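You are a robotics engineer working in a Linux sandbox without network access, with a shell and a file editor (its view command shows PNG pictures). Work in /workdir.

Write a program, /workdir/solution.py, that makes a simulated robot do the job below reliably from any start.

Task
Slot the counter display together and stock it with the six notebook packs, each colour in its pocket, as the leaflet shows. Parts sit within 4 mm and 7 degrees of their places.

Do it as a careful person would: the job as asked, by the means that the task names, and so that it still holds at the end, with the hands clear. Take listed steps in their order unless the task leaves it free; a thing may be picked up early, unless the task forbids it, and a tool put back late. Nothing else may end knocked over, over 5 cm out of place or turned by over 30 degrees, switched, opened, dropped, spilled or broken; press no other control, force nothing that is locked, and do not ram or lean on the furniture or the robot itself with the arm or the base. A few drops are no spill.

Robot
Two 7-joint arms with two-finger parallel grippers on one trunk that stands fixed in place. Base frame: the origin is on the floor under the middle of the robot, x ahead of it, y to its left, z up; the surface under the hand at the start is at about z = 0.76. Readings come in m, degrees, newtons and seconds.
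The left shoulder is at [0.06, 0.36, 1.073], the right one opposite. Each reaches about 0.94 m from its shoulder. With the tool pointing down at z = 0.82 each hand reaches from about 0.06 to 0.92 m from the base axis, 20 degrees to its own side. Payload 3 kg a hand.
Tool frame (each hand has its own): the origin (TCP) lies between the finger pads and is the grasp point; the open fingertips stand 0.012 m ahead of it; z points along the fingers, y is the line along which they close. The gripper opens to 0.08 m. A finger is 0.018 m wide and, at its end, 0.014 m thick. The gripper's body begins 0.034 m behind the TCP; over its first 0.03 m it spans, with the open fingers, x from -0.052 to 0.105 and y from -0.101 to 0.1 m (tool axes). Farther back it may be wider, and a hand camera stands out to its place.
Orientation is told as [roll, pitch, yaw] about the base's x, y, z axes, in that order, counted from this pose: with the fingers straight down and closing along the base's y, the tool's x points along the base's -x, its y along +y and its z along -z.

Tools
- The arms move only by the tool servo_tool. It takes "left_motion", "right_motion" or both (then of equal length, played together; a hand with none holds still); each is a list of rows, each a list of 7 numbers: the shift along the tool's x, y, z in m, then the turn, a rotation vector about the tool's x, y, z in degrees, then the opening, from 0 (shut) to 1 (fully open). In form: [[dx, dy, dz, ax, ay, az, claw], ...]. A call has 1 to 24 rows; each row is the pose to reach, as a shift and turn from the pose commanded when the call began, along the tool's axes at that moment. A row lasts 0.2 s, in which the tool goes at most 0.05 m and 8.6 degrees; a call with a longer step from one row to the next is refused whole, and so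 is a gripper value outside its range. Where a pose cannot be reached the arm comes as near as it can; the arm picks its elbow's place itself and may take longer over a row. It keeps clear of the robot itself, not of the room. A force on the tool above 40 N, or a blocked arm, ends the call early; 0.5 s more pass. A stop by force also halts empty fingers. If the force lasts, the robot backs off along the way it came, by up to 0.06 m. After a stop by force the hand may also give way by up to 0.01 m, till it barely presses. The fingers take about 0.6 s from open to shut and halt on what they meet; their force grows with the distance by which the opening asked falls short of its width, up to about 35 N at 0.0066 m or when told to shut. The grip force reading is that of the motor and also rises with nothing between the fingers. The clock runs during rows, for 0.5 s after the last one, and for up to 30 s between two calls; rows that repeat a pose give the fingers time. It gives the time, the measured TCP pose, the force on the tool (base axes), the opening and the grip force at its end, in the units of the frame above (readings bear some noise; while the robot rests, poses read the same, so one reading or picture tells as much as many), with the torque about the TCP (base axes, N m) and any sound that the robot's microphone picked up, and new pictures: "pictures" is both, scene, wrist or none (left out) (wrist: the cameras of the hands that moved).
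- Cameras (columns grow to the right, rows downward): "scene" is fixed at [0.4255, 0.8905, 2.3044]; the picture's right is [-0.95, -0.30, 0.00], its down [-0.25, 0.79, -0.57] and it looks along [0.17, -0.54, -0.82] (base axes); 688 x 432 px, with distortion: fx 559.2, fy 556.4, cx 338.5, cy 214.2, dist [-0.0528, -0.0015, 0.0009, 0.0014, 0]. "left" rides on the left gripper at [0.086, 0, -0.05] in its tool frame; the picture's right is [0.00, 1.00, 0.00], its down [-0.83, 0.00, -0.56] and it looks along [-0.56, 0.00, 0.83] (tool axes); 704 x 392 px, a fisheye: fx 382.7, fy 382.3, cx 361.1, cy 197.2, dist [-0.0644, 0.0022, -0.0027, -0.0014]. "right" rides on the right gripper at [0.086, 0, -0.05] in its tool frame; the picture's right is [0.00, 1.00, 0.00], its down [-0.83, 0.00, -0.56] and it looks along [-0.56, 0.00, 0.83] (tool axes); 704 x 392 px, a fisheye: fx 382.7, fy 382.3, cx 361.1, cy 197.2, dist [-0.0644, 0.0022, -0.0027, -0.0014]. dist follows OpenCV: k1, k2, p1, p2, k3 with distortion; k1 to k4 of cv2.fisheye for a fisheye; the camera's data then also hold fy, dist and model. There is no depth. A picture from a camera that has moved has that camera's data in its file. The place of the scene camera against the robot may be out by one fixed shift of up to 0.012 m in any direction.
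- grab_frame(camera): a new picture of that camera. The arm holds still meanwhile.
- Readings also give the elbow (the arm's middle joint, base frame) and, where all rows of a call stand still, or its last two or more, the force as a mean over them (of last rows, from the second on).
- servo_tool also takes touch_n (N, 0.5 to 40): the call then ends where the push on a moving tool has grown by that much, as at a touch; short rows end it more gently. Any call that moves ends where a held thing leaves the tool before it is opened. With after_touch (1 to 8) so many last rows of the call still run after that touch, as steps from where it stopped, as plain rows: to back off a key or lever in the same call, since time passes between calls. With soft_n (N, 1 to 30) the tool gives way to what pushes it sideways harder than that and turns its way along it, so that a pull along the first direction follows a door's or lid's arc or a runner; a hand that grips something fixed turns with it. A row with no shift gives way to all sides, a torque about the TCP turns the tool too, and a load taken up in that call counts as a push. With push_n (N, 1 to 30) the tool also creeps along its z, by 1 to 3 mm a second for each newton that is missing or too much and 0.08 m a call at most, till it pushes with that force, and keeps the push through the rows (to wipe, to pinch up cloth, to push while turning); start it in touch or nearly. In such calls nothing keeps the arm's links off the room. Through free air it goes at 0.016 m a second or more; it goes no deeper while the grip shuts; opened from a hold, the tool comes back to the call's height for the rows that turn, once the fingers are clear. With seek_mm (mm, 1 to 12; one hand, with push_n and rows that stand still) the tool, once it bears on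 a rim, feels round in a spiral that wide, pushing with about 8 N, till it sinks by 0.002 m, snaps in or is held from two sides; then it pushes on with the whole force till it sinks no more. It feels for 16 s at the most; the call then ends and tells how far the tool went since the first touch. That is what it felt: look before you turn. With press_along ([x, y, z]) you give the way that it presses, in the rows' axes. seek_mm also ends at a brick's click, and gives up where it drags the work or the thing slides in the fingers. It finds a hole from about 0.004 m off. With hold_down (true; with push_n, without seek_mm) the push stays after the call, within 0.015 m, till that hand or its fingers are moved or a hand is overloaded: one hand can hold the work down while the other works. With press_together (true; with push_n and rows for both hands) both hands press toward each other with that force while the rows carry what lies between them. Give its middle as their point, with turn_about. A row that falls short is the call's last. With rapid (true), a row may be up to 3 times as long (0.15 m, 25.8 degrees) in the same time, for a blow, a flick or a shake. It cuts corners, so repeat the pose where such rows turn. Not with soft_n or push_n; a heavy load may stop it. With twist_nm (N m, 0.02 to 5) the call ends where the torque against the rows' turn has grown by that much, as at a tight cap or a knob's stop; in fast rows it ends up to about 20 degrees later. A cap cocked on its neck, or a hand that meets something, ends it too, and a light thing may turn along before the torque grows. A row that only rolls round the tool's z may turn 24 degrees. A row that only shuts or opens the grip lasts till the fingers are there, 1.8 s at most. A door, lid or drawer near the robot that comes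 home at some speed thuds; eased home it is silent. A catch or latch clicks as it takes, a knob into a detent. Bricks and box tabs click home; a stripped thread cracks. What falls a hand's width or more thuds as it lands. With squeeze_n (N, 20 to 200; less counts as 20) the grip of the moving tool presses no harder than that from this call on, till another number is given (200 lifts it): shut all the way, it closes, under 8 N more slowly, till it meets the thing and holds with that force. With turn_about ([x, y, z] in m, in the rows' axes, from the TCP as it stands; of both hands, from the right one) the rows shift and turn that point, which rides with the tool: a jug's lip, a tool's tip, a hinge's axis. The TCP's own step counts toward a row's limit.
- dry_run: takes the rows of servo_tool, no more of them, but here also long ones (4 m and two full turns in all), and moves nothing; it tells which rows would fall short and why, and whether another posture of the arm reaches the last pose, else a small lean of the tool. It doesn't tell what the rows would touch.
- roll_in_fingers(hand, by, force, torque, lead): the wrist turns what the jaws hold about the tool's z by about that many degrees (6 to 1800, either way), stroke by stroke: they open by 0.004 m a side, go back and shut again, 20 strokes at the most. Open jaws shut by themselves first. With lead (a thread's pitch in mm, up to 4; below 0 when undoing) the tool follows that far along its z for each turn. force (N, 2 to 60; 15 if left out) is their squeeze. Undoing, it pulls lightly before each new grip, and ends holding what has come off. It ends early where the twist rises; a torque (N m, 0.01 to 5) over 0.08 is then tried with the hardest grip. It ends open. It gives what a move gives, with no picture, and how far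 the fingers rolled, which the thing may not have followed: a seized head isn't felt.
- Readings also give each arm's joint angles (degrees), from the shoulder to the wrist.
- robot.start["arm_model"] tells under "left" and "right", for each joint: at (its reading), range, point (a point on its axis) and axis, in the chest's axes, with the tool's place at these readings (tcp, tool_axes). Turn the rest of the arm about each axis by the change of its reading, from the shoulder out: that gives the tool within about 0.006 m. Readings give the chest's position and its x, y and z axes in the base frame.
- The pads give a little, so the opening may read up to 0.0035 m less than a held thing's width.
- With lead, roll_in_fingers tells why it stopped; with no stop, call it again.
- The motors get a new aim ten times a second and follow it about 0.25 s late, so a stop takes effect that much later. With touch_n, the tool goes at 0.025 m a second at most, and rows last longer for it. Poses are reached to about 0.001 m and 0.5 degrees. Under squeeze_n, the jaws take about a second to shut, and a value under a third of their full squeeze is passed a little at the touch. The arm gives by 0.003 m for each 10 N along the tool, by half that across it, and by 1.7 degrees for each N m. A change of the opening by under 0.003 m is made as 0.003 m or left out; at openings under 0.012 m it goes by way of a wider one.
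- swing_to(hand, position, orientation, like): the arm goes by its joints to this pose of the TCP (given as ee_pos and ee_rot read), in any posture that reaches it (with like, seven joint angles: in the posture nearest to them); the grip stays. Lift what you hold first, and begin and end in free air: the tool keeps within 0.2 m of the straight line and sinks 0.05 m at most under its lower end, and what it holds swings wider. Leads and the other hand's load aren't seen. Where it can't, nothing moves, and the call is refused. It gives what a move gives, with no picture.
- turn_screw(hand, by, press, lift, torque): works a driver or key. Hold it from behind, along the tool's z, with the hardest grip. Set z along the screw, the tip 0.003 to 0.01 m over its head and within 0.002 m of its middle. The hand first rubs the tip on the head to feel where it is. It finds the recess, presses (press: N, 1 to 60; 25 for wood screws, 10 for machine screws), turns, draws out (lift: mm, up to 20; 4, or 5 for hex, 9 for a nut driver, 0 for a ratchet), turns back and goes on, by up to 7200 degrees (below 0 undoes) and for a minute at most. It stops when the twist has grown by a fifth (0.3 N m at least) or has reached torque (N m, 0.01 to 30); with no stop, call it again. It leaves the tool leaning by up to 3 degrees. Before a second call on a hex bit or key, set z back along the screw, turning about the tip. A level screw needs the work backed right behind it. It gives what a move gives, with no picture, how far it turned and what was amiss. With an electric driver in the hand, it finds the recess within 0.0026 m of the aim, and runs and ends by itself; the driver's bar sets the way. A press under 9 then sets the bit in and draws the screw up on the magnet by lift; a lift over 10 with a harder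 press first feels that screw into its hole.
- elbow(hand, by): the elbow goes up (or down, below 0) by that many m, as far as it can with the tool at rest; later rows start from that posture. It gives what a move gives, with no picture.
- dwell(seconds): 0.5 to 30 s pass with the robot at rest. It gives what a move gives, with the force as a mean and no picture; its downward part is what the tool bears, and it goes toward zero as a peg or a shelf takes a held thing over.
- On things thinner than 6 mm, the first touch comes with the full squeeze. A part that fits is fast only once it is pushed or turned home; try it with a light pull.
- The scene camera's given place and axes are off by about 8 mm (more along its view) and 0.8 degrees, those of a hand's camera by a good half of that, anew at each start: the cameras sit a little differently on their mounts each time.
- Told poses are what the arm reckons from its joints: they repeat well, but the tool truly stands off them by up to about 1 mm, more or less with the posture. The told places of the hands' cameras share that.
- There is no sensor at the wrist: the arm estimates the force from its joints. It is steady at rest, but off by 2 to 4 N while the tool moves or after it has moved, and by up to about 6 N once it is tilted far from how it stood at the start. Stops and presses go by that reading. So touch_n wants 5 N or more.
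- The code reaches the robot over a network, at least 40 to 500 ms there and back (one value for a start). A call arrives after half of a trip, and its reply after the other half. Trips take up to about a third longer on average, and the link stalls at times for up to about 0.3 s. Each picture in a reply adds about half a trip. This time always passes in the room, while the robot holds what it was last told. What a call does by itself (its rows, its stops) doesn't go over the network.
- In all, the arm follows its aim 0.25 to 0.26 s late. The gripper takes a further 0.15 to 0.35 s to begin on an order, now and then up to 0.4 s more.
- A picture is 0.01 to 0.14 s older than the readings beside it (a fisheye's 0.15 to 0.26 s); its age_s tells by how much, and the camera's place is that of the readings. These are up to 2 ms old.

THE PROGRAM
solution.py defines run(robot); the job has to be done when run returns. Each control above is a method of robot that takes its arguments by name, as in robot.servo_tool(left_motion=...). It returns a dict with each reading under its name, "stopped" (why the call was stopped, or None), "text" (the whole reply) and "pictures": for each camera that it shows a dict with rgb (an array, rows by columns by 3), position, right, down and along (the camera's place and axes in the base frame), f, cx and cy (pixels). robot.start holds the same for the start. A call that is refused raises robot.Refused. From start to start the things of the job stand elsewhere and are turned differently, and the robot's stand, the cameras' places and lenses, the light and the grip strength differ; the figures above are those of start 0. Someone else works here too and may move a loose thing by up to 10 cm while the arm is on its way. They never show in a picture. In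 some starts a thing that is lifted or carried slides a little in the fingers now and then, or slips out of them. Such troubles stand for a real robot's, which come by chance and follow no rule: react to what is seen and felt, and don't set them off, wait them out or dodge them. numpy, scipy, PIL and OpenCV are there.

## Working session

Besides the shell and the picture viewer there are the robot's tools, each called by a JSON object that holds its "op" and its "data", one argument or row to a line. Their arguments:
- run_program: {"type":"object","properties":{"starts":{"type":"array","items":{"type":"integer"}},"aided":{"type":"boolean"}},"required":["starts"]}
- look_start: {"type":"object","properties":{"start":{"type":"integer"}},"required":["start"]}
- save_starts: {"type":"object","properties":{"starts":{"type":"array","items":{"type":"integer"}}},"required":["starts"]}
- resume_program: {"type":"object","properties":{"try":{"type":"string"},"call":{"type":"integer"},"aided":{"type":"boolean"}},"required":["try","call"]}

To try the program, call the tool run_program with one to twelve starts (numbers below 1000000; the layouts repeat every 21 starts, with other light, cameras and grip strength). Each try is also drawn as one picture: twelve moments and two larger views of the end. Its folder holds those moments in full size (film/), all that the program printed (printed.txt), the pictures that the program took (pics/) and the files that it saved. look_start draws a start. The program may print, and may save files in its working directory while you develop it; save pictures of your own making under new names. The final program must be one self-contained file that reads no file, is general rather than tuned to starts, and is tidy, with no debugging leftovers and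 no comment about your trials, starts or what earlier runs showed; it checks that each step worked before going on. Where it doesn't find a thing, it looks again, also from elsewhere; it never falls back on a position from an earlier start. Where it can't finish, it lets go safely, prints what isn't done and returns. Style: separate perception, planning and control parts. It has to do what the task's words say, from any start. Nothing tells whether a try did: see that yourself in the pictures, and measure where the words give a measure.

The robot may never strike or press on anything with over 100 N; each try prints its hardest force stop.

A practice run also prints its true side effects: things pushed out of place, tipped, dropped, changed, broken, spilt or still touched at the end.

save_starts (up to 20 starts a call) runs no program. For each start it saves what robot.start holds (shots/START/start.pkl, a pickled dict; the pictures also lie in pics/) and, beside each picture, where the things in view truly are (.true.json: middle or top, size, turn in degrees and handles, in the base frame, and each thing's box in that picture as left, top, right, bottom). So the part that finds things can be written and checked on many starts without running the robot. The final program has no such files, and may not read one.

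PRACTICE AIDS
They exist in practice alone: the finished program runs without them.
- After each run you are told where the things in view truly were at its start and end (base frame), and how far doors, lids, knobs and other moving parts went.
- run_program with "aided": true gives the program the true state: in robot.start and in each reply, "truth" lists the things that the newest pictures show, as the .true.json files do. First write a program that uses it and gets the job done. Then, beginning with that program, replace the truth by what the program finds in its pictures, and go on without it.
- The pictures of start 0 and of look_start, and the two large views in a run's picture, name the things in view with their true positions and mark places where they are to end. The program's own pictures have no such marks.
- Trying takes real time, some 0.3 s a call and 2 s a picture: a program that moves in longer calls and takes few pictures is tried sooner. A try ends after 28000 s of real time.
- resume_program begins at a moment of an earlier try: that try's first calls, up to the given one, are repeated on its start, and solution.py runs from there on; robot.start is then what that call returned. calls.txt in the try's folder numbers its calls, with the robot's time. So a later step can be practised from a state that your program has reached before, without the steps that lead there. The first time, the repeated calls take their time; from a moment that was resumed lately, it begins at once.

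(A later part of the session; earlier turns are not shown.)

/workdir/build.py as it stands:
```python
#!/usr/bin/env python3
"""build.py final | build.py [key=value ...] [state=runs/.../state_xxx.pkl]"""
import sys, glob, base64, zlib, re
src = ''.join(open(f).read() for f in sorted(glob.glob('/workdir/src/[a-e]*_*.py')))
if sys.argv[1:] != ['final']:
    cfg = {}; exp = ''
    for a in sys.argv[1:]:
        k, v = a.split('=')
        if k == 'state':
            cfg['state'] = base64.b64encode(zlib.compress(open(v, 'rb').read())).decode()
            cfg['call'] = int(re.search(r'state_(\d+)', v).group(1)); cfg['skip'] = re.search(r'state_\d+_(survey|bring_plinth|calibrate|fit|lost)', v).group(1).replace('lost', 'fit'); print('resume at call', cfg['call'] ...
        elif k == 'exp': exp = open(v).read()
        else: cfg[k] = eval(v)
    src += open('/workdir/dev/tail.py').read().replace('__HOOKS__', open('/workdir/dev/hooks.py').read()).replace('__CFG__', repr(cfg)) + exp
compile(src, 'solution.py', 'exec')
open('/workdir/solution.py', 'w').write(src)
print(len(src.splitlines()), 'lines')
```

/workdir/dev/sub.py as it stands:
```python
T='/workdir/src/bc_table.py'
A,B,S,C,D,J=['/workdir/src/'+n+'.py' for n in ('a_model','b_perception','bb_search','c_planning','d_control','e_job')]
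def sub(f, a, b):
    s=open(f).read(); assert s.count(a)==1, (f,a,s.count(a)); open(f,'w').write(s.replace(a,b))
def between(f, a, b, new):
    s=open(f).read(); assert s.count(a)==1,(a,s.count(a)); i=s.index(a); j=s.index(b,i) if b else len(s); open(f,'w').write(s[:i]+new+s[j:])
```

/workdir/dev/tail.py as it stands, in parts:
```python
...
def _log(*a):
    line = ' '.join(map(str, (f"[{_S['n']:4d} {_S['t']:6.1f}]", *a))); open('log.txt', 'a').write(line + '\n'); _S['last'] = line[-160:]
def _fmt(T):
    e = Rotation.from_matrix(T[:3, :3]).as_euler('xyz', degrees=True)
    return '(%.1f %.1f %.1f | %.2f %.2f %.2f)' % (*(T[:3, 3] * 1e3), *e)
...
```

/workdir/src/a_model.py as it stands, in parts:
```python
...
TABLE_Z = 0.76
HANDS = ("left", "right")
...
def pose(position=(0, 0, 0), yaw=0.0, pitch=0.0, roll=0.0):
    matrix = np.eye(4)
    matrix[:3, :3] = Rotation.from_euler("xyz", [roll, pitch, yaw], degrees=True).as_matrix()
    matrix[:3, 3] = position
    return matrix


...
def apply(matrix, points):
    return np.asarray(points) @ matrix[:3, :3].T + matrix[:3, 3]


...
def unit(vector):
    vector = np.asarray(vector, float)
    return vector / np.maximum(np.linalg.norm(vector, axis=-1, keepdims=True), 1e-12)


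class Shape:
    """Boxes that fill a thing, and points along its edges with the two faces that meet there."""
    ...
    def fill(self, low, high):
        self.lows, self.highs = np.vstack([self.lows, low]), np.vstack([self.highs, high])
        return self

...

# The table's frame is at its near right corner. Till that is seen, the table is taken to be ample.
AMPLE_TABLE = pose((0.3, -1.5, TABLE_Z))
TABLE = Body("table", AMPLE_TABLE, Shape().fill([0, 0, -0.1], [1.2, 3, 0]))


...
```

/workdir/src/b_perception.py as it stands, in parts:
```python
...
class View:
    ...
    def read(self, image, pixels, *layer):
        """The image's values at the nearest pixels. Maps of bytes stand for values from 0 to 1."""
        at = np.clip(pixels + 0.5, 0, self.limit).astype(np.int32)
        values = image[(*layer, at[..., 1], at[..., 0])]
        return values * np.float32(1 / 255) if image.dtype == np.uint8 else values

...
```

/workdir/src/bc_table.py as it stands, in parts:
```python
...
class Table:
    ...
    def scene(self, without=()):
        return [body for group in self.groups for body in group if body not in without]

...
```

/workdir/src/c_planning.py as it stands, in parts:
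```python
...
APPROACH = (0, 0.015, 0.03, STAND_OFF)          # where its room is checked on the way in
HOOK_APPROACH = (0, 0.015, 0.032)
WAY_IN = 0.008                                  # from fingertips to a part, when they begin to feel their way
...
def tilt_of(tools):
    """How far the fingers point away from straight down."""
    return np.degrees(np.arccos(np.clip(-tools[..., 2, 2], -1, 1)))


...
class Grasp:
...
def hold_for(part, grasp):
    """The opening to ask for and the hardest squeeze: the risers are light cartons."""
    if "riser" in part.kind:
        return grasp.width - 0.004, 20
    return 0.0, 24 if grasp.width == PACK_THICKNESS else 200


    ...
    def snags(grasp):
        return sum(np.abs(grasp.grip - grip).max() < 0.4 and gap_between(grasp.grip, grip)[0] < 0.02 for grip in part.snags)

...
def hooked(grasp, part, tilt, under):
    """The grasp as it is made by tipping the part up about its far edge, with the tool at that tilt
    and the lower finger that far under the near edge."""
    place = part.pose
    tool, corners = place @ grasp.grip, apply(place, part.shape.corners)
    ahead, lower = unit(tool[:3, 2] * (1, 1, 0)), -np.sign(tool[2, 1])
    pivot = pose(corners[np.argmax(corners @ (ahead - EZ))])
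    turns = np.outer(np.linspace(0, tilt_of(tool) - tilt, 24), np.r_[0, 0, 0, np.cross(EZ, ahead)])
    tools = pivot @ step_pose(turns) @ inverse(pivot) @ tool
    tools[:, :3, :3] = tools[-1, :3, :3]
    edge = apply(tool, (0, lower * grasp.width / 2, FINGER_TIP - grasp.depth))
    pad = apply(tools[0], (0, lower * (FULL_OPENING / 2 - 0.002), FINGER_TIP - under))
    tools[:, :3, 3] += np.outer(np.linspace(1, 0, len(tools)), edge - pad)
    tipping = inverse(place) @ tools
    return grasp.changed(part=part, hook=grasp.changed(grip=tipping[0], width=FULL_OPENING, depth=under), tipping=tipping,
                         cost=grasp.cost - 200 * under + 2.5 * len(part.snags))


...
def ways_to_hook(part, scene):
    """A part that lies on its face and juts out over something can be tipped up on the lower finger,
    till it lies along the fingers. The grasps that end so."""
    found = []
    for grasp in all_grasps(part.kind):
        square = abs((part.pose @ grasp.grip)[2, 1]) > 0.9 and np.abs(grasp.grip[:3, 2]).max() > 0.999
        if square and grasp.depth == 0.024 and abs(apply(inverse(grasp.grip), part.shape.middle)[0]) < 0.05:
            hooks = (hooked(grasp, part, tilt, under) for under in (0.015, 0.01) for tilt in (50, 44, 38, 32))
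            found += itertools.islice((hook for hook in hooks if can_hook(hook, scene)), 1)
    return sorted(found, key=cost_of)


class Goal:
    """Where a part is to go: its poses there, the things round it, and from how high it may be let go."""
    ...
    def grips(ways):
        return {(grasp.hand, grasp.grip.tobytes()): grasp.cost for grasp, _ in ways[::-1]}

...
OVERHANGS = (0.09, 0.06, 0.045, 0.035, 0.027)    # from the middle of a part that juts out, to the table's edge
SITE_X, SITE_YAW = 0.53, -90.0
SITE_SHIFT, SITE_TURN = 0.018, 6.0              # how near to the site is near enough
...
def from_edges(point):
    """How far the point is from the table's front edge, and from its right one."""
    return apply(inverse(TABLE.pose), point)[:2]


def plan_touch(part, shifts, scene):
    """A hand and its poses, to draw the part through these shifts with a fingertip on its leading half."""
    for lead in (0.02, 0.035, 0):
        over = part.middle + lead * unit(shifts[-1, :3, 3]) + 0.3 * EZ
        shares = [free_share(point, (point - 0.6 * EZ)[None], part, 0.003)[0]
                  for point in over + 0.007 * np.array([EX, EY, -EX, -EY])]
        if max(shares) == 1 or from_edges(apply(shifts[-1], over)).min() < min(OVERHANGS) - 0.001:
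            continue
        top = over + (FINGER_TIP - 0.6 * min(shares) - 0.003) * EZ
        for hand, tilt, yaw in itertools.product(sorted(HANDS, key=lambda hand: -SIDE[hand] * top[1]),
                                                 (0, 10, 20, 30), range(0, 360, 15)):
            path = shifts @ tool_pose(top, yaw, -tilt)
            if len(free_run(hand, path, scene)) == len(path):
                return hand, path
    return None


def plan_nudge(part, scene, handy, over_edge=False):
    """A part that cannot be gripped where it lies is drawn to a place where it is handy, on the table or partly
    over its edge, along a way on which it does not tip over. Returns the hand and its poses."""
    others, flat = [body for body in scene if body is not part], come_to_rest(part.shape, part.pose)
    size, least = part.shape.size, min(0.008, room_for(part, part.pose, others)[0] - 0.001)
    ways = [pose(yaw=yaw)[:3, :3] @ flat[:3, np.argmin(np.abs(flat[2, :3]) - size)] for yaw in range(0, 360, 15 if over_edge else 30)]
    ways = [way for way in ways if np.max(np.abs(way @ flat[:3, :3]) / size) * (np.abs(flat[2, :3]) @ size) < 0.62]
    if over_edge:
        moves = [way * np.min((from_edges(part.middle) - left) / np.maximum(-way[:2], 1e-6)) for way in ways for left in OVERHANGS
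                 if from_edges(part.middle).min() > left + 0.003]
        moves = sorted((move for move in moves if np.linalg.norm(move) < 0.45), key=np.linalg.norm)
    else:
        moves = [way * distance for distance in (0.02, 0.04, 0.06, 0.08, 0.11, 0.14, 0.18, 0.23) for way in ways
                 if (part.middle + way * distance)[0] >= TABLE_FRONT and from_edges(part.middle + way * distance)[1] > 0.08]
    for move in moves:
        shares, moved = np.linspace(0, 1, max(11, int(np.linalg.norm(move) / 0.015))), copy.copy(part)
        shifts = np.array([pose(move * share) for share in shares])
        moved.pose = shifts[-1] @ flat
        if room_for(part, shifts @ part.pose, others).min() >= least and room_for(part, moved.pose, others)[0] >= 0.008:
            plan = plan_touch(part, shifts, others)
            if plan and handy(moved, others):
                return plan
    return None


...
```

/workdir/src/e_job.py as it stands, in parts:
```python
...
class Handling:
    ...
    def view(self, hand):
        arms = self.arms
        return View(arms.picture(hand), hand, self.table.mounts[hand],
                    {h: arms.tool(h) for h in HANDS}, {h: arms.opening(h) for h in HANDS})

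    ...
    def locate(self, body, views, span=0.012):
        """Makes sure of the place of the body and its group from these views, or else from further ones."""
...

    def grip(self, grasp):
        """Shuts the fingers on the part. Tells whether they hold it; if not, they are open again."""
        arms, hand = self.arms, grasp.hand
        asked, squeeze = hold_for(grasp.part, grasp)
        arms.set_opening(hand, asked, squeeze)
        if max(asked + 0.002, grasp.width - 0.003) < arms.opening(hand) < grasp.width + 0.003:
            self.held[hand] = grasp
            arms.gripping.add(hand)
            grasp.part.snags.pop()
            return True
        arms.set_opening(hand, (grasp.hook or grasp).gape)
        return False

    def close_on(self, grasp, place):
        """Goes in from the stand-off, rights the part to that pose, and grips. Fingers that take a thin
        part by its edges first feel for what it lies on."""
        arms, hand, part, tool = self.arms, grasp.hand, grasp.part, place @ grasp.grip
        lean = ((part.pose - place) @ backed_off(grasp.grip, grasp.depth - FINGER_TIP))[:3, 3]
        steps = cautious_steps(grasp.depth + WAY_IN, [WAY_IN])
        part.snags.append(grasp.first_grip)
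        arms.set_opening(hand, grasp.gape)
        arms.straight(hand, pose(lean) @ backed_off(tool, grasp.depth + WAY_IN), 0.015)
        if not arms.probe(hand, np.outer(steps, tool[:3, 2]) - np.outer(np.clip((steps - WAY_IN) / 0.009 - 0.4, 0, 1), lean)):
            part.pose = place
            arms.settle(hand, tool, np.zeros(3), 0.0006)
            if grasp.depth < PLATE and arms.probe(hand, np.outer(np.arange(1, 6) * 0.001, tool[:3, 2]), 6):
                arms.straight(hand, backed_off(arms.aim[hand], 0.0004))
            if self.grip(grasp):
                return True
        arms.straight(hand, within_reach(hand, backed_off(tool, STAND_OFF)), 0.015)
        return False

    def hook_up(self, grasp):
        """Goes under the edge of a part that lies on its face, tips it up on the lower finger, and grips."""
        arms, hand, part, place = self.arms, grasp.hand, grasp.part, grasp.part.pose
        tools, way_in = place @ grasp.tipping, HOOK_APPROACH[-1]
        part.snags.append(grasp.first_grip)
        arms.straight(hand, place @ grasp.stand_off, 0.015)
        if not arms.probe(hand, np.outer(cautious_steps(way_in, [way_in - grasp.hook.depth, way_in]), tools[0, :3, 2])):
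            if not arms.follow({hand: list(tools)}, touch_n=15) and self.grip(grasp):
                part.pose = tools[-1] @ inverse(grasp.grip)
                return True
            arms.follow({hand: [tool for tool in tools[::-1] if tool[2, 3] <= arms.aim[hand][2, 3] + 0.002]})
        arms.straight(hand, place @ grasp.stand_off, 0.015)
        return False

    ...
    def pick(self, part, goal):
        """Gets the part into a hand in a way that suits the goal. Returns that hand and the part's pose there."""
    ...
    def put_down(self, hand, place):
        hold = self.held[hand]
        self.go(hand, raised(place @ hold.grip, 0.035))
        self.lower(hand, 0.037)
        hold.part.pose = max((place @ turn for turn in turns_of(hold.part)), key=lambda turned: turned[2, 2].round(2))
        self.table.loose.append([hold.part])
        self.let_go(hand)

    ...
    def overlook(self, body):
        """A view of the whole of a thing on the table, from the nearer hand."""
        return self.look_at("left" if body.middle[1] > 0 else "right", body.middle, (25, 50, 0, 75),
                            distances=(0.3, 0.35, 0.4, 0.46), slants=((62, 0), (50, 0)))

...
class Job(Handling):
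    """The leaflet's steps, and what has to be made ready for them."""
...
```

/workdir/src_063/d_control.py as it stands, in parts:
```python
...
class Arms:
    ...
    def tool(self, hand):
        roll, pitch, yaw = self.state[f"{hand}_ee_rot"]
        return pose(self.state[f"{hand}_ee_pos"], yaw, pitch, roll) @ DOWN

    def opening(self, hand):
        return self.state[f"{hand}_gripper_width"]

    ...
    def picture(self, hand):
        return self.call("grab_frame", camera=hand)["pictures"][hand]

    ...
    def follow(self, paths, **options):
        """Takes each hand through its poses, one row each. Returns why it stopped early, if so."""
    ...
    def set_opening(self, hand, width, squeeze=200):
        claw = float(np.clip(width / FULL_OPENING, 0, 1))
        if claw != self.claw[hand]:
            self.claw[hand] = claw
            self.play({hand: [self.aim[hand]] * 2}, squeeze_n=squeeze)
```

View /workdir/v/a.png

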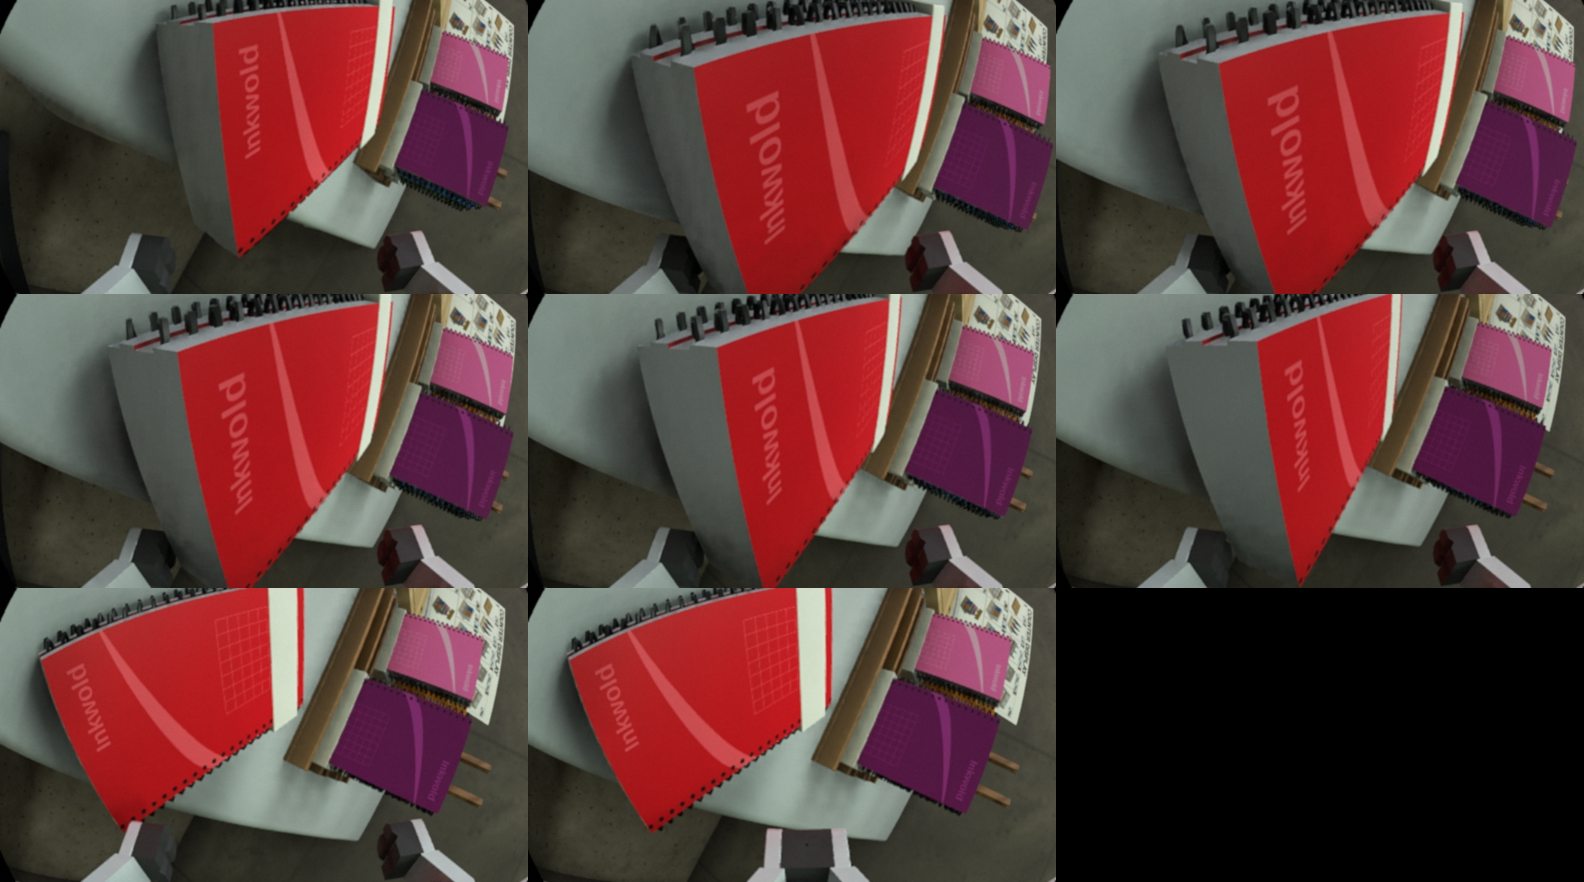

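```bash
cd /workdir && python - <<'E'
exec(open('/workdir/dev/sub.py').read())
sub(C,"for under in (0.015, 0.01) for tilt in (50, 44, 38, 32))","for under in (0.024, 0.019) for tilt in (52, 46, 40))")
sub(C,"HOOK_APPROACH = (0, 0.015, 0.032)","HOOK_APPROACH = (0, 0.02, 0.04)")
sub(C,"np.linspace(0, tilt_of(tool) - tilt, 24)","np.linspace(0, tilt_of(tool) - tilt, 16)")
sub(A,"Shape().fill([0, 0, -0.1], [1.2, 3, 0]))","""Shape().fill([0, 0, -0.1], [1.2, 3, 0])
             .fill([-0.4, -0.4, -0.1], [-0.12, 3, 0]).fill([-0.4, -0.4, -0.1], [1.2, -0.12, 0]))""")
sub(A,"""# The table's frame is at its near right corner. Till that is seen, the table is taken to be ample.""","""# The table's frame is at its near right corner. Till that is seen, the table is taken to be ample.
# Past a gap along its edges there may be other furniture.""")
between(J,'    def grip(self','    def close_on(','''    def has_gripped(self, grasp):
        """Whether the shut fingers hold the part; if not, they are opened again."""
        arms, hand = self.arms, grasp.hand
        if max(hold_for(grasp.part, grasp)[0] + 0.002, grasp.width - 0.003) < arms.opening(hand) < grasp.width + 0.003:
            self.held[hand] = grasp
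            arms.gripping.add(hand)
            grasp.part.snags.pop()
            return True
        arms.set_opening(hand, (grasp.hook or grasp).gape)
        return False

''')
sub(J,'''            if self.grip(grasp):
                return True
''','''            arms.set_opening(hand, *hold_for(part, grasp))
            if self.has_gripped(grasp):
                return True
''')
sub(J,'''            if not arms.follow({hand: list(tools)}, touch_n=15) and self.grip(grasp):
                part.pose''','''            arms.set_opening(hand, *hold_for(part, grasp))
            arms.follow({hand: [*tools, tools[-1], tools[-1]]})
            if self.has_gripped(grasp):
                part.pose''')
sub(J,'''"""Goes under the edge of a part that lies on its face, tips it up on the lower finger, and grips."""''','''"""Goes under the edge of a part that lies on its face, and tips it up between the closing fingers."""''')
E
cat > dev/x_edge.py <<'E'

def _work(s):
    t, arms = s.table, s.arms
    part = t.lost.pop(); t.loose.append([part]); part.pose = pose((0.5376, -0.3768, 0.775), -39.53, 0, 90)
    TABLE.pose = pose((0.321, -0.498, 0.76))
    arms.aim = {h: arms.tool(h) for h in HANDS}; arms.claw = {h: min(1, arms.opening(h) / 0.08) for h in HANDS}
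    s.locate(part, [s.view('right')], 0.02)
    goal = Goal(part, pose((0.5, -0.3, TABLE_Z), -90), t.scene())
    hand, place = s.pick(part, goal)
    s.arms.picture(hand)
    s.put_down(hand, place)
    s.locate(part, [s.overlook(part)], 0.02); _log('RESULT', _fmt(part.pose))
    raise _Done
Job.work = _work
E
python build.py state=/tmp/state_0066_lost.pkl exp=dev/x_edge.py verbose=1
```

```text
resume at call 66
3277 lines
```

{"op": "resume_program", "data": {
  "try": "065_start13",
  "call": 66,
  "aided": true
}}

```text
start 13: the program ran to its end; ended at 323 s after 69 calls; force stops 0; side effects: none; picture: runs/067_start13/film.png
truly, at the start (base frame, m): display plinth middle [0.747, 0.031, 0.773], turned -91.0 degrees; stepped side panel middle [0.753, 0.398, 0.842], turned -87.0 degrees; stepped side panel middle [0.793, 0.4, 0.842], turned -87.0 degrees; stepped side panel middle [0.832, 0.402, 0.842], turned -87.0 degrees; price board middle [0.593, 0.38, 0.788], turned -87.0 degrees; low cross board middle [0.673, 0.385, 0.803], turned -87.0 degrees; high cross board middle [0.713, 0.387, 0.818], turned -87.0 degrees; tall cross board middle [0.873, 0.395, 0.833], turned -87.0 degrees; low riser middle [0.566, 0.045, 0.775], turned 84.0 degrees; low riser middle [0.511, 0.157, 0.775], turned 20.0 degrees; tall riser middle [0.54, -0.163, 0.79], turned -40.0 degrees; tall riser middle [0.474, 0.071, 0.79], turned 14.0 degrees; blue notebook pack middle [0.724, -0.351, 0.839], turned -81.0 degrees; orange notebook pack middle [0.764, -0.214, 0.839], turned -81.0 degrees; red notebook pack middle [0.645, -0.232, 0.839], turned -81.0 degrees; green notebook pack middle [0.783, -0.342, 0.839], turned -81.0 degrees
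truly, at the end (base frame, m): display plinth middle [0.747, 0.031, 0.773], turned -91.0 degrees; stepped side panel middle [0.753, 0.398, 0.842], turned -87.0 degrees; stepped side panel middle [0.793, 0.4, 0.842], turned -87.0 degrees; stepped side panel middle [0.832, 0.402, 0.842], turned -87.0 degrees; price board middle [0.593, 0.38, 0.788], turned -87.0 degrees; low cross board middle [0.673, 0.385, 0.803], turned -87.0 degrees; high cross board middle [0.713, 0.387, 0.818], turned -87.0 degrees; tall cross board middle [0.873, 0.395, 0.833], turned -87.0 degrees; low riser middle [0.566, 0.045, 0.775], turned 84.0 degrees; low riser middle [0.511, 0.157, 0.775], turned 20.0 degrees; tall riser middle [0.54, -0.163, 0.79], turned -40.0 degrees; tall riser middle [0.474, 0.071, 0.79], turned 14.0 degrees; blue notebook pack middle [0.724, -0.351, 0.839], turned -81.0 degrees; orange notebook pack middle [0.764, -0.214, 0.839], turned -81.0 degrees; red notebook pack middle [0.5, -0.3, 0.834], turned -90.0 degrees; green notebook pack middle [0.783, -0.342, 0.839], turned -81.0 degrees
[ 135  322.8] DEV STOP
```

```bash
cd /workdir && cut -c1-200 runs/067_start13/log.txt | head -70
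```

```text
[  67  172.5]   confirm pack False (0.00 0.00 0.00 | 0.00 0.00 0.00) sup 0.26
[  67  172.5] SLIP/LOST red pack (537.6 -376.8 775.0 | 90.00 0.00 -39.53)
[  69  175.2]    . servo_tool {}  l [0.3798 0.5698 1.0604] F[0.4, -0.6, 0.0] w0.08
[  70  180.3]    . servo_tool {}  r [ 0.5164 -0.4945  1.0846] F[1.9, -0.4, 0.0] w0.08
[  71  182.9]    . servo_tool {}  r [ 0.5393 -0.4901  1.085 ] F[-0.1, 0.2, -0.5] w0.08
[  73  184.4]    . servo_tool {}  l [0.3798 0.5698 1.0604] F[1.0, -0.3, -0.4] w0.08
[  74  187.2]    . servo_tool {}  r [ 0.4599 -0.5004  1.0845] F[3.4, -0.7, 0.6] w0.08
[  76  188.7]    . servo_tool {}  l [0.3801 0.5698 1.0603] F[1.6, 1.9, -0.2] w0.08
[  77  191.3]    . servo_tool {}  r [ 0.4165 -0.4334  1.0845] F[3.4, -0.5, 0.0] w0.08
[  79  193.4]    . servo_tool {}  r [ 0.3796 -0.57    1.06  ] F[2.1, -1.7, 1.2] w0.08
[  80  198.5]    . servo_tool {}  l [ 0.3717 -0.2529  1.0887] F[0.3, 1.1, 0.8] w0.08
[  81  199.4]    . servo_tool {}  l [ 0.3714 -0.2913  1.0882] F[1.1, 1.4, 0.9] w0.08
[  82  199.4]   confirm pack rack True (-0.92 1.34 -0.00 | 0.00 -0.00 -0.10) sup 0.78
[  82  199.4]   confirm tall riser True (0.86 -7.67 0.00 | -0.00 -0.00 0.21) sup 0.92
[  82  199.4]   way round red pack (0.00 0.00 0.00 | 0.00 0.00 0.00)
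[  82  199.4]   confirm pack True (1.81 1.80 1.99 | 0.17 -0.09 0.79) sup 0.76
[  82  199.4]   FOUND red pack 4 (539.3 -376.9 775.0 | 90.00 0.00 -39.74) rel (413.3 -197.8 15.0 | 90.00 -0.00 51.20) sup 0.76
[  82  199.4]  nudge pack (539.3 -376.9 775.0 | 90.00 0.00 -39.74) (True,)
[  82  199.4]  drag pack right 11 (494.2 -453.3 801.5 | 0.00 0.00 0.00) (494.6 -457.9 801.5 | 0.00 0.00 0.00)
[  83  211.5]    . servo_tool {}  l [0.3811 0.5699 1.0863] F[0.2, -0.2, 1.3] w0.08
[  84  212.4]    . servo_tool {}  l [0.3813 0.5698 1.0596] F[0.1, -0.5, 2.6] w0.08
[  85  214.3]    . servo_tool {'squeeze_n': 200}  r [ 0.3798 -0.5697  1.0597] F[3.4, -0.5, -0.2] w0.0
[  86  217.3]    . servo_tool {}  r [ 0.4942 -0.4529  0.8522] F[2.1, -1.0, 0.2] w0.0
[  87  218.4]    . servo_tool {}  r [ 0.4948 -0.4532  0.8092] F[4.4, -0.9, -0.9] w0.0
[  88  220.9]    . servo_tool {'touch_n': 6} STOP row 9 (right hand): touch r [ 0.4946 -0.4539  0.802 ] F[3.2, -0.8, 0.4] w0.0
[  88  220.9]   lower 16.0 left 8.8
[  89  224.3]    . servo_tool {'push_n': 16, 'press_along': [-0.0017453283658983088, -0.0017453257076118663, 0.9999969538288952]}  r [ 0.4961 -0.4563  0.802 ] F[0.5, 4.8, 13.8] w0.0
[  89  224.3]   expected (540.8 -379.3 775.0 | 90.00 0.00 -39.74)
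[  90  225.6]    . servo_tool {}  r [ 0.4952 -0.4582  0.8652] F[2.1, 0.2, -0.2] w0.0
[  91  227.3]    . servo_tool {'squeeze_n': 200}  r [ 0.4954 -0.4578  0.8656] F[2.4, -0.1, -0.3] w0.0798
[  92  229.7]    . servo_tool {}  r [ 0.4434 -0.4587  0.9904] F[2.7, -0.1, -0.6] w0.0798
[  93  229.7]  dragged to (538.8 -377.9 775.0 | 90.00 0.00 -39.47)
[  93  229.7]  nudge pack (538.8 -377.9 775.0 | 90.00 0.00 -39.47) (True,)
[  93  229.7]  drag pack right 11 (494.0 -454.5 801.5 | 0.00 0.00 0.00) (494.3 -457.9 801.5 | 0.00 0.00 0.00)
[  94  233.6]    . servo_tool {}  l [0.3813 0.5699 1.0594] F[0.2, -0.9, 1.5] w0.08
[  95  235.9]    . servo_tool {'squeeze_n': 200}  r [ 0.4437 -0.4586  0.9905] F[2.3, 0.0, -0.5] w0.0
[  96  238.3]    . servo_tool {}  r [ 0.4941 -0.4537  0.8518] F[1.7, -0.7, 1.8] w0.0
[  97  239.5]    . servo_tool {}  r [ 0.4942 -0.4545  0.8104] F[1.3, 0.0, -0.5] w0.0
[  98  242.3]    . servo_tool {'touch_n': 6} STOP row 10 (right hand): touch r [ 0.4942 -0.454   0.8023] F[1.2, -0.7, 1.5] w0.0
[  98  242.3]   lower 16.0 left 7.9
[  99  245.6]    . servo_tool {'push_n': 16, 'press_along': [-0.0, 0.003490651415223732, 0.9999939076577904]}  r [ 0.4955 -0.4561  0.8022] F[-2.0, 4.5, 16.9] w0.0
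[  99  245.6]   expected (540.1 -380.0 775.0 | 90.00 0.00 -39.47)
[ 100  247.0]    . servo_tool {}  r [ 0.4942 -0.4586  0.8658] F[3.4, 0.2, -1.7] w0.0
[ 101  248.8]    . servo_tool {'squeeze_n': 200}  r [ 0.494  -0.458   0.8663] F[4.0, 0.1, -1.5] w0.0798
[ 102  251.2]    . servo_tool {}  r [ 0.4442 -0.459   0.9905] F[2.2, 0.2, -1.4] w0.0798
[ 103  251.2]  dragged to (538.4 -378.4 775.0 | 90.00 0.00 -39.51)
[ 103  251.2]  nudge pack (538.4 -378.4 775.0 | 90.00 0.00 -39.51) (True,)
[ 103  251.2]  drag pack right 11 (491.6 -435.1 801.5 | 0.00 0.00 0.00) (493.4 -453.0 801.5 | 0.00 0.00 0.00)
[ 104  255.9]    . servo_tool {}  l [0.3808 0.5702 1.0596] F[0.2, 0.6, 0.7] w0.08
[ 105  257.6]    . servo_tool {'squeeze_n': 200}  r [ 0.4438 -0.4593  0.9904] F[2.3, 0.7, -1.0] w0.0
[ 106  259.9]    . servo_tool {}  r [ 0.4914 -0.4346  0.8525] F[3.7, -0.1, 0.7] w0.0
[ 107  261.1]    . servo_tool {}  r [ 0.4918 -0.4352  0.8105] F[2.0, 0.4, 0.5] w0.0
[ 108  263.8]    . servo_tool {'touch_n': 6} STOP row 10 (right hand): touch r [ 0.4917 -0.4356  0.8019] F[-4.7, 3.1, 16.2] w0.0
[ 108  263.8]   lower 16.0 left 7.4
[ 109  267.2]    . servo_tool {'push_n': 16, 'press_along': [-0.0, -0.0, 1.0]}  r [ 0.4945 -0.4504  0.8019] F[-0.8, 6.3, 15.9] w0.0
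[ 109  267.2]   expected (541.2 -393.2 775.0 | 90.00 0.00 -39.51)
[ 110  268.5]    . servo_tool {}  r [ 0.4929 -0.453   0.8655] F[3.3, -0.5, -1.6] w0.0
[ 111  270.3]    . servo_tool {'squeeze_n': 200}  r [ 0.4931 -0.4528  0.8656] F[3.1, 0.5, -1.0] w0.0798
[ 112  272.6]    . servo_tool {}  r [ 0.4457 -0.4732  0.9905] F[3.5, 1.5, -1.0] w0.0798
[ 113  272.6]  dragged to (540.1 -387.8 775.0 | 90.00 0.00 -39.69)
[ 114  279.5]    . servo_tool {}  r [ 0.4758 -0.5173  0.8067] F[1.2, -1.7, 1.7] w0.0798
[ 115  279.5]   confirm pack True (-0.99 0.00 -0.22 | -0.00 -0.23 0.00) sup 0.82
[ 115  279.5]  HOOK right (493.0 -494.1 779.5 | 46.00 0.00 -39.92) tilt 46 0.024 (33.0 0.0 135.0 | 0.00 0.00 0.00)
[ 116  280.9]    . servo_tool {}  r [ 0.4752 -0.5171  0.8072] F[1.8, -2.0, 1.2] w0.0798
[ 117  286.2]    . servo_tool {'touch_n': 8.0}  r [ 0.4928 -0.4945  0.7799] F[1.7, -0.7, 0.8] w0.0798
[ 118  288.5]    . servo_tool {'squeeze_n': 24}  r [ 0.4926 -0.4983  0.7818] F[1.3, -8.5, 3.3] w0.0536
[ 119  292.8]    . servo_tool {}  r [ 0.5091 -0.4749  0.864 ] F[4.1, -0.5, -1.8] w0.0296
[ 119  292.8]  hooked True 0.0296
[ 120  292.8]  lift red pack right
[ 121  295.3]    . servo_tool {}  r [ 0.509  -0.4748  0.8997] F[2.4, 0.9, -2.2] w0.0296
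```

```bash
cd /workdir && python - <<'E'
exec(open('/workdir/dev/sub.py').read())
sub(C,'''            plan = plan_touch(part, shifts, others)
''','''            plan = plan_touch(part, np.array([pose((move + DRAG_LAG * unit(move)) * share) for share in shares]), others)
''')
sub(C,"from_edges(apply(shifts[-1], over)).min() < min(OVERHANGS) - 0.001:","from_edges(apply(shifts[-1], over)).min() < min(OVERHANGS) - 1.1 * DRAG_LAG:")
sub(C,'''SITE_X, SITE_YAW =''','''DRAG_LAG = 0.006                                # of a part behind the aim of the fingertip that draws it
SITE_X, SITE_YAW =''')
E
python build.py state=runs/064_start46/state_0673_fit_pink_pack.pkl; grep -n "^\[ 67[0-9]" runs/064_start46/log.txt | cut -c1-160; ls runs/038_start44/*087*
```

```text
resume at call 673
3264 lines
321:[ 673 1270.2]   confirm pack rack True (-1.24 0.81 -0.00 | -0.00 -0.00 0.15) sup 0.66
322:[ 673 1270.2]   confirm post stand True (-1.80 2.31 -0.00 | 0.00 0.00 0.06) sup 0.84
323:[ 673 1270.2]   way round pink pack (0.00 0.00 0.00 | 0.00 0.00 180.00)
324:[ 673 1270.2]   FOUND pink pack 4 (750.9 -201.5 799.8 | 90.21 -0.07 -95.19) rel (247.8 213.8 39.8 | 90.21 -0.07 -8.68) sup 0.78
325:[ 673 1270.2] ===== fit pink pack
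326:[ 674 1280.3]  nudge pack (750.9 -201.5 799.8 | 90.21 -0.07 -95.19)
327:[ 674 1280.3]   Trouble: the pink pack cannot be gripped where it is
328:[ 674 1280.3] RECOVER
329:[ 678 1293.6] ===== fit pink pack
330:[ 678 1293.6]  nudge pack (750.9 -201.5 799.8 | 90.21 -0.07 -95.19)
331:[ 678 1293.6]   Trouble: the pink pack cannot be gripped where it is
332:[ 678 1293.6] RECOVER
333:[ 678 1293.6] ===== fit pink pack
334:[ 678 1293.6]  nudge pack (750.9 -201.5 799.8 | 90.21 -0.07 -95.19)
335:[ 678 1293.6]   Trouble: the pink pack cannot be gripped where it is
336:[ 678 1293.6] RECOVER
337:[ 678 1293.6] ===== fit pink pack
338:[ 678 1293.6]  nudge pack (750.9 -201.5 799.8 | 90.21 -0.07 -95.19)
339:[ 678 1293.6]   Trouble: the pink pack cannot be gripped where it is
340:[ 678 1293.6] RECOVER
341:[ 678 1293.6] ===== fit pink pack
342:[ 678 1293.6]  nudge pack (750.9 -201.5 799.8 | 90.21 -0.07 -95.19)
343:[ 678 1293.6]   Trouble: the pink pack cannot be gripped where it is
runs/038_start44/o0875_004_lost_purple_pack.jpg
runs/038_start44/state_0875_fit_purple_pack.pkl
runs/038_start44/state_0875_lost.pkl
runs/038_start44/state_0879_fit_purple_pack.pkl
```

```bash
cd /workdir; ls; wc -l src/*.py; tail -5 solution.py; ls runs | tail -10
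```

```text
build.py
dev
pics
runs
shots
solution.py
src
src_026
src_027
src_028
src_029a
src_030
src_031
src_038
src_051
src_063
src_pinch
start0
v
   460 src/a_model.py
   459 src/b_perception.py
   263 src/bb_search.py
   214 src/bc_table.py
   753 src/c_planning.py
   132 src/d_control.py
   821 src/e_job.py
  3102 total
    except _Done: _log('DEV STOP')
    except Exception: _log('EXC', '\n'.join(l for l in _tb.format_exc().split('\n') if ('File' in l and not l.endswith(' in g')) or l[:1] not in ' ')[-700:])
    print(_S.get('last', ''))
    _log('end; cpu %.0f' % (_tm.process_time() - t))
    if _CFG.get('shots'): _pk.dump(_S['shots'], open('shots.pkl', 'wb'))
062_start2
063_start2
064_start45
064_start46
064_start49
064_start50
064_start51
065_start13
066_start13
067_start13
```

{"op": "resume_program", "data": {
  "try": "064_start46",
  "call": 673,
  "aided": true
}}

```text
start 46: the program ran to its end; ended at 1791 s after 251 calls; force stops 0; side effects: none; picture: runs/068_start46/film.png
truly, at the start (base frame, m): display plinth middle [0.751, 0.049, 0.773], turned -89.0 degrees; stepped side panel middle [0.782, 0.341, 0.842], turned -88.0 degrees; stepped side panel middle [0.822, 0.342, 0.842], turned -88.0 degrees; stepped side panel middle [0.862, 0.343, 0.842], turned -88.0 degrees; price board middle [0.623, 0.327, 0.788], turned -88.0 degrees; low cross board middle [0.703, 0.33, 0.803], turned -88.0 degrees; high cross board middle [0.743, 0.331, 0.818], turned -88.0 degrees; tall cross board middle [0.903, 0.335, 0.833], turned -88.0 degrees; low riser middle [0.431, 0.226, 0.775], turned -31.0 degrees; low riser middle [0.549, 0.045, 0.775], turned 81.0 degrees; tall riser middle [0.393, -0.148, 0.79], turned -66.0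 degrees; tall riser middle [0.56, -0.139, 0.79], turned -29.0 degrees; blue notebook pack middle [0.727, -0.33, 0.839], turned -95.0 degrees; orange notebook pack middle [0.797, -0.205, 0.839], turned -95.0 degrees; red notebook pack middle [0.677, -0.195, 0.839], turned -95.0 degrees; green notebook pack middle [0.786, -0.334, 0.839], turned -95.0 degrees
truly, at the end (base frame, m): display plinth middle [0.522, 0.032, 0.773], turned -87.0 degrees; stepped side panel middle [0.506, 0.142, 0.844], turned 3.0 degrees; stepped side panel middle [0.512, 0.032, 0.844], turned 3.0 degrees; stepped side panel middle [0.518, -0.078, 0.844], turned 3.0 degrees; price board middle [0.456, 0.028, 0.808], turned -87.0 degrees; low cross board middle [0.494, 0.031, 0.824], turned -87.0 degrees; high cross board middle [0.531, 0.033, 0.838], turned -87.0 degrees; tall cross board middle [0.57, 0.035, 0.854], turned -87.0 degrees; blue notebook pack middle [0.472, 0.083, 0.859], turned -87.0 degrees; orange notebook pack middle [0.478, -0.027, 0.859], turned -86.0 degrees; red notebook pack middle [0.511, 0.084, 0.889], turned -87.0 degrees; green notebook pack middle [0.517, -0.024, 0.889], turned -87.0 degrees; pink notebook pack middle [0.549, 0.089, 0.919], turned -87.0 degrees; purple notebook pack middle [0.554, -0.022, 0.919], turned -87.0 degrees; forked post middle [0.599, -0.018, 0.895], turned 3.0 degrees; forked post middle [0.593, 0.092, 0.896], turned 4.0 degrees
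The display is built and stocked.
[ 921 1779.8]   part header True (-0.31 -0.15 -0.07 | -0.00 -0.04 -0.08) sup 0.78
```

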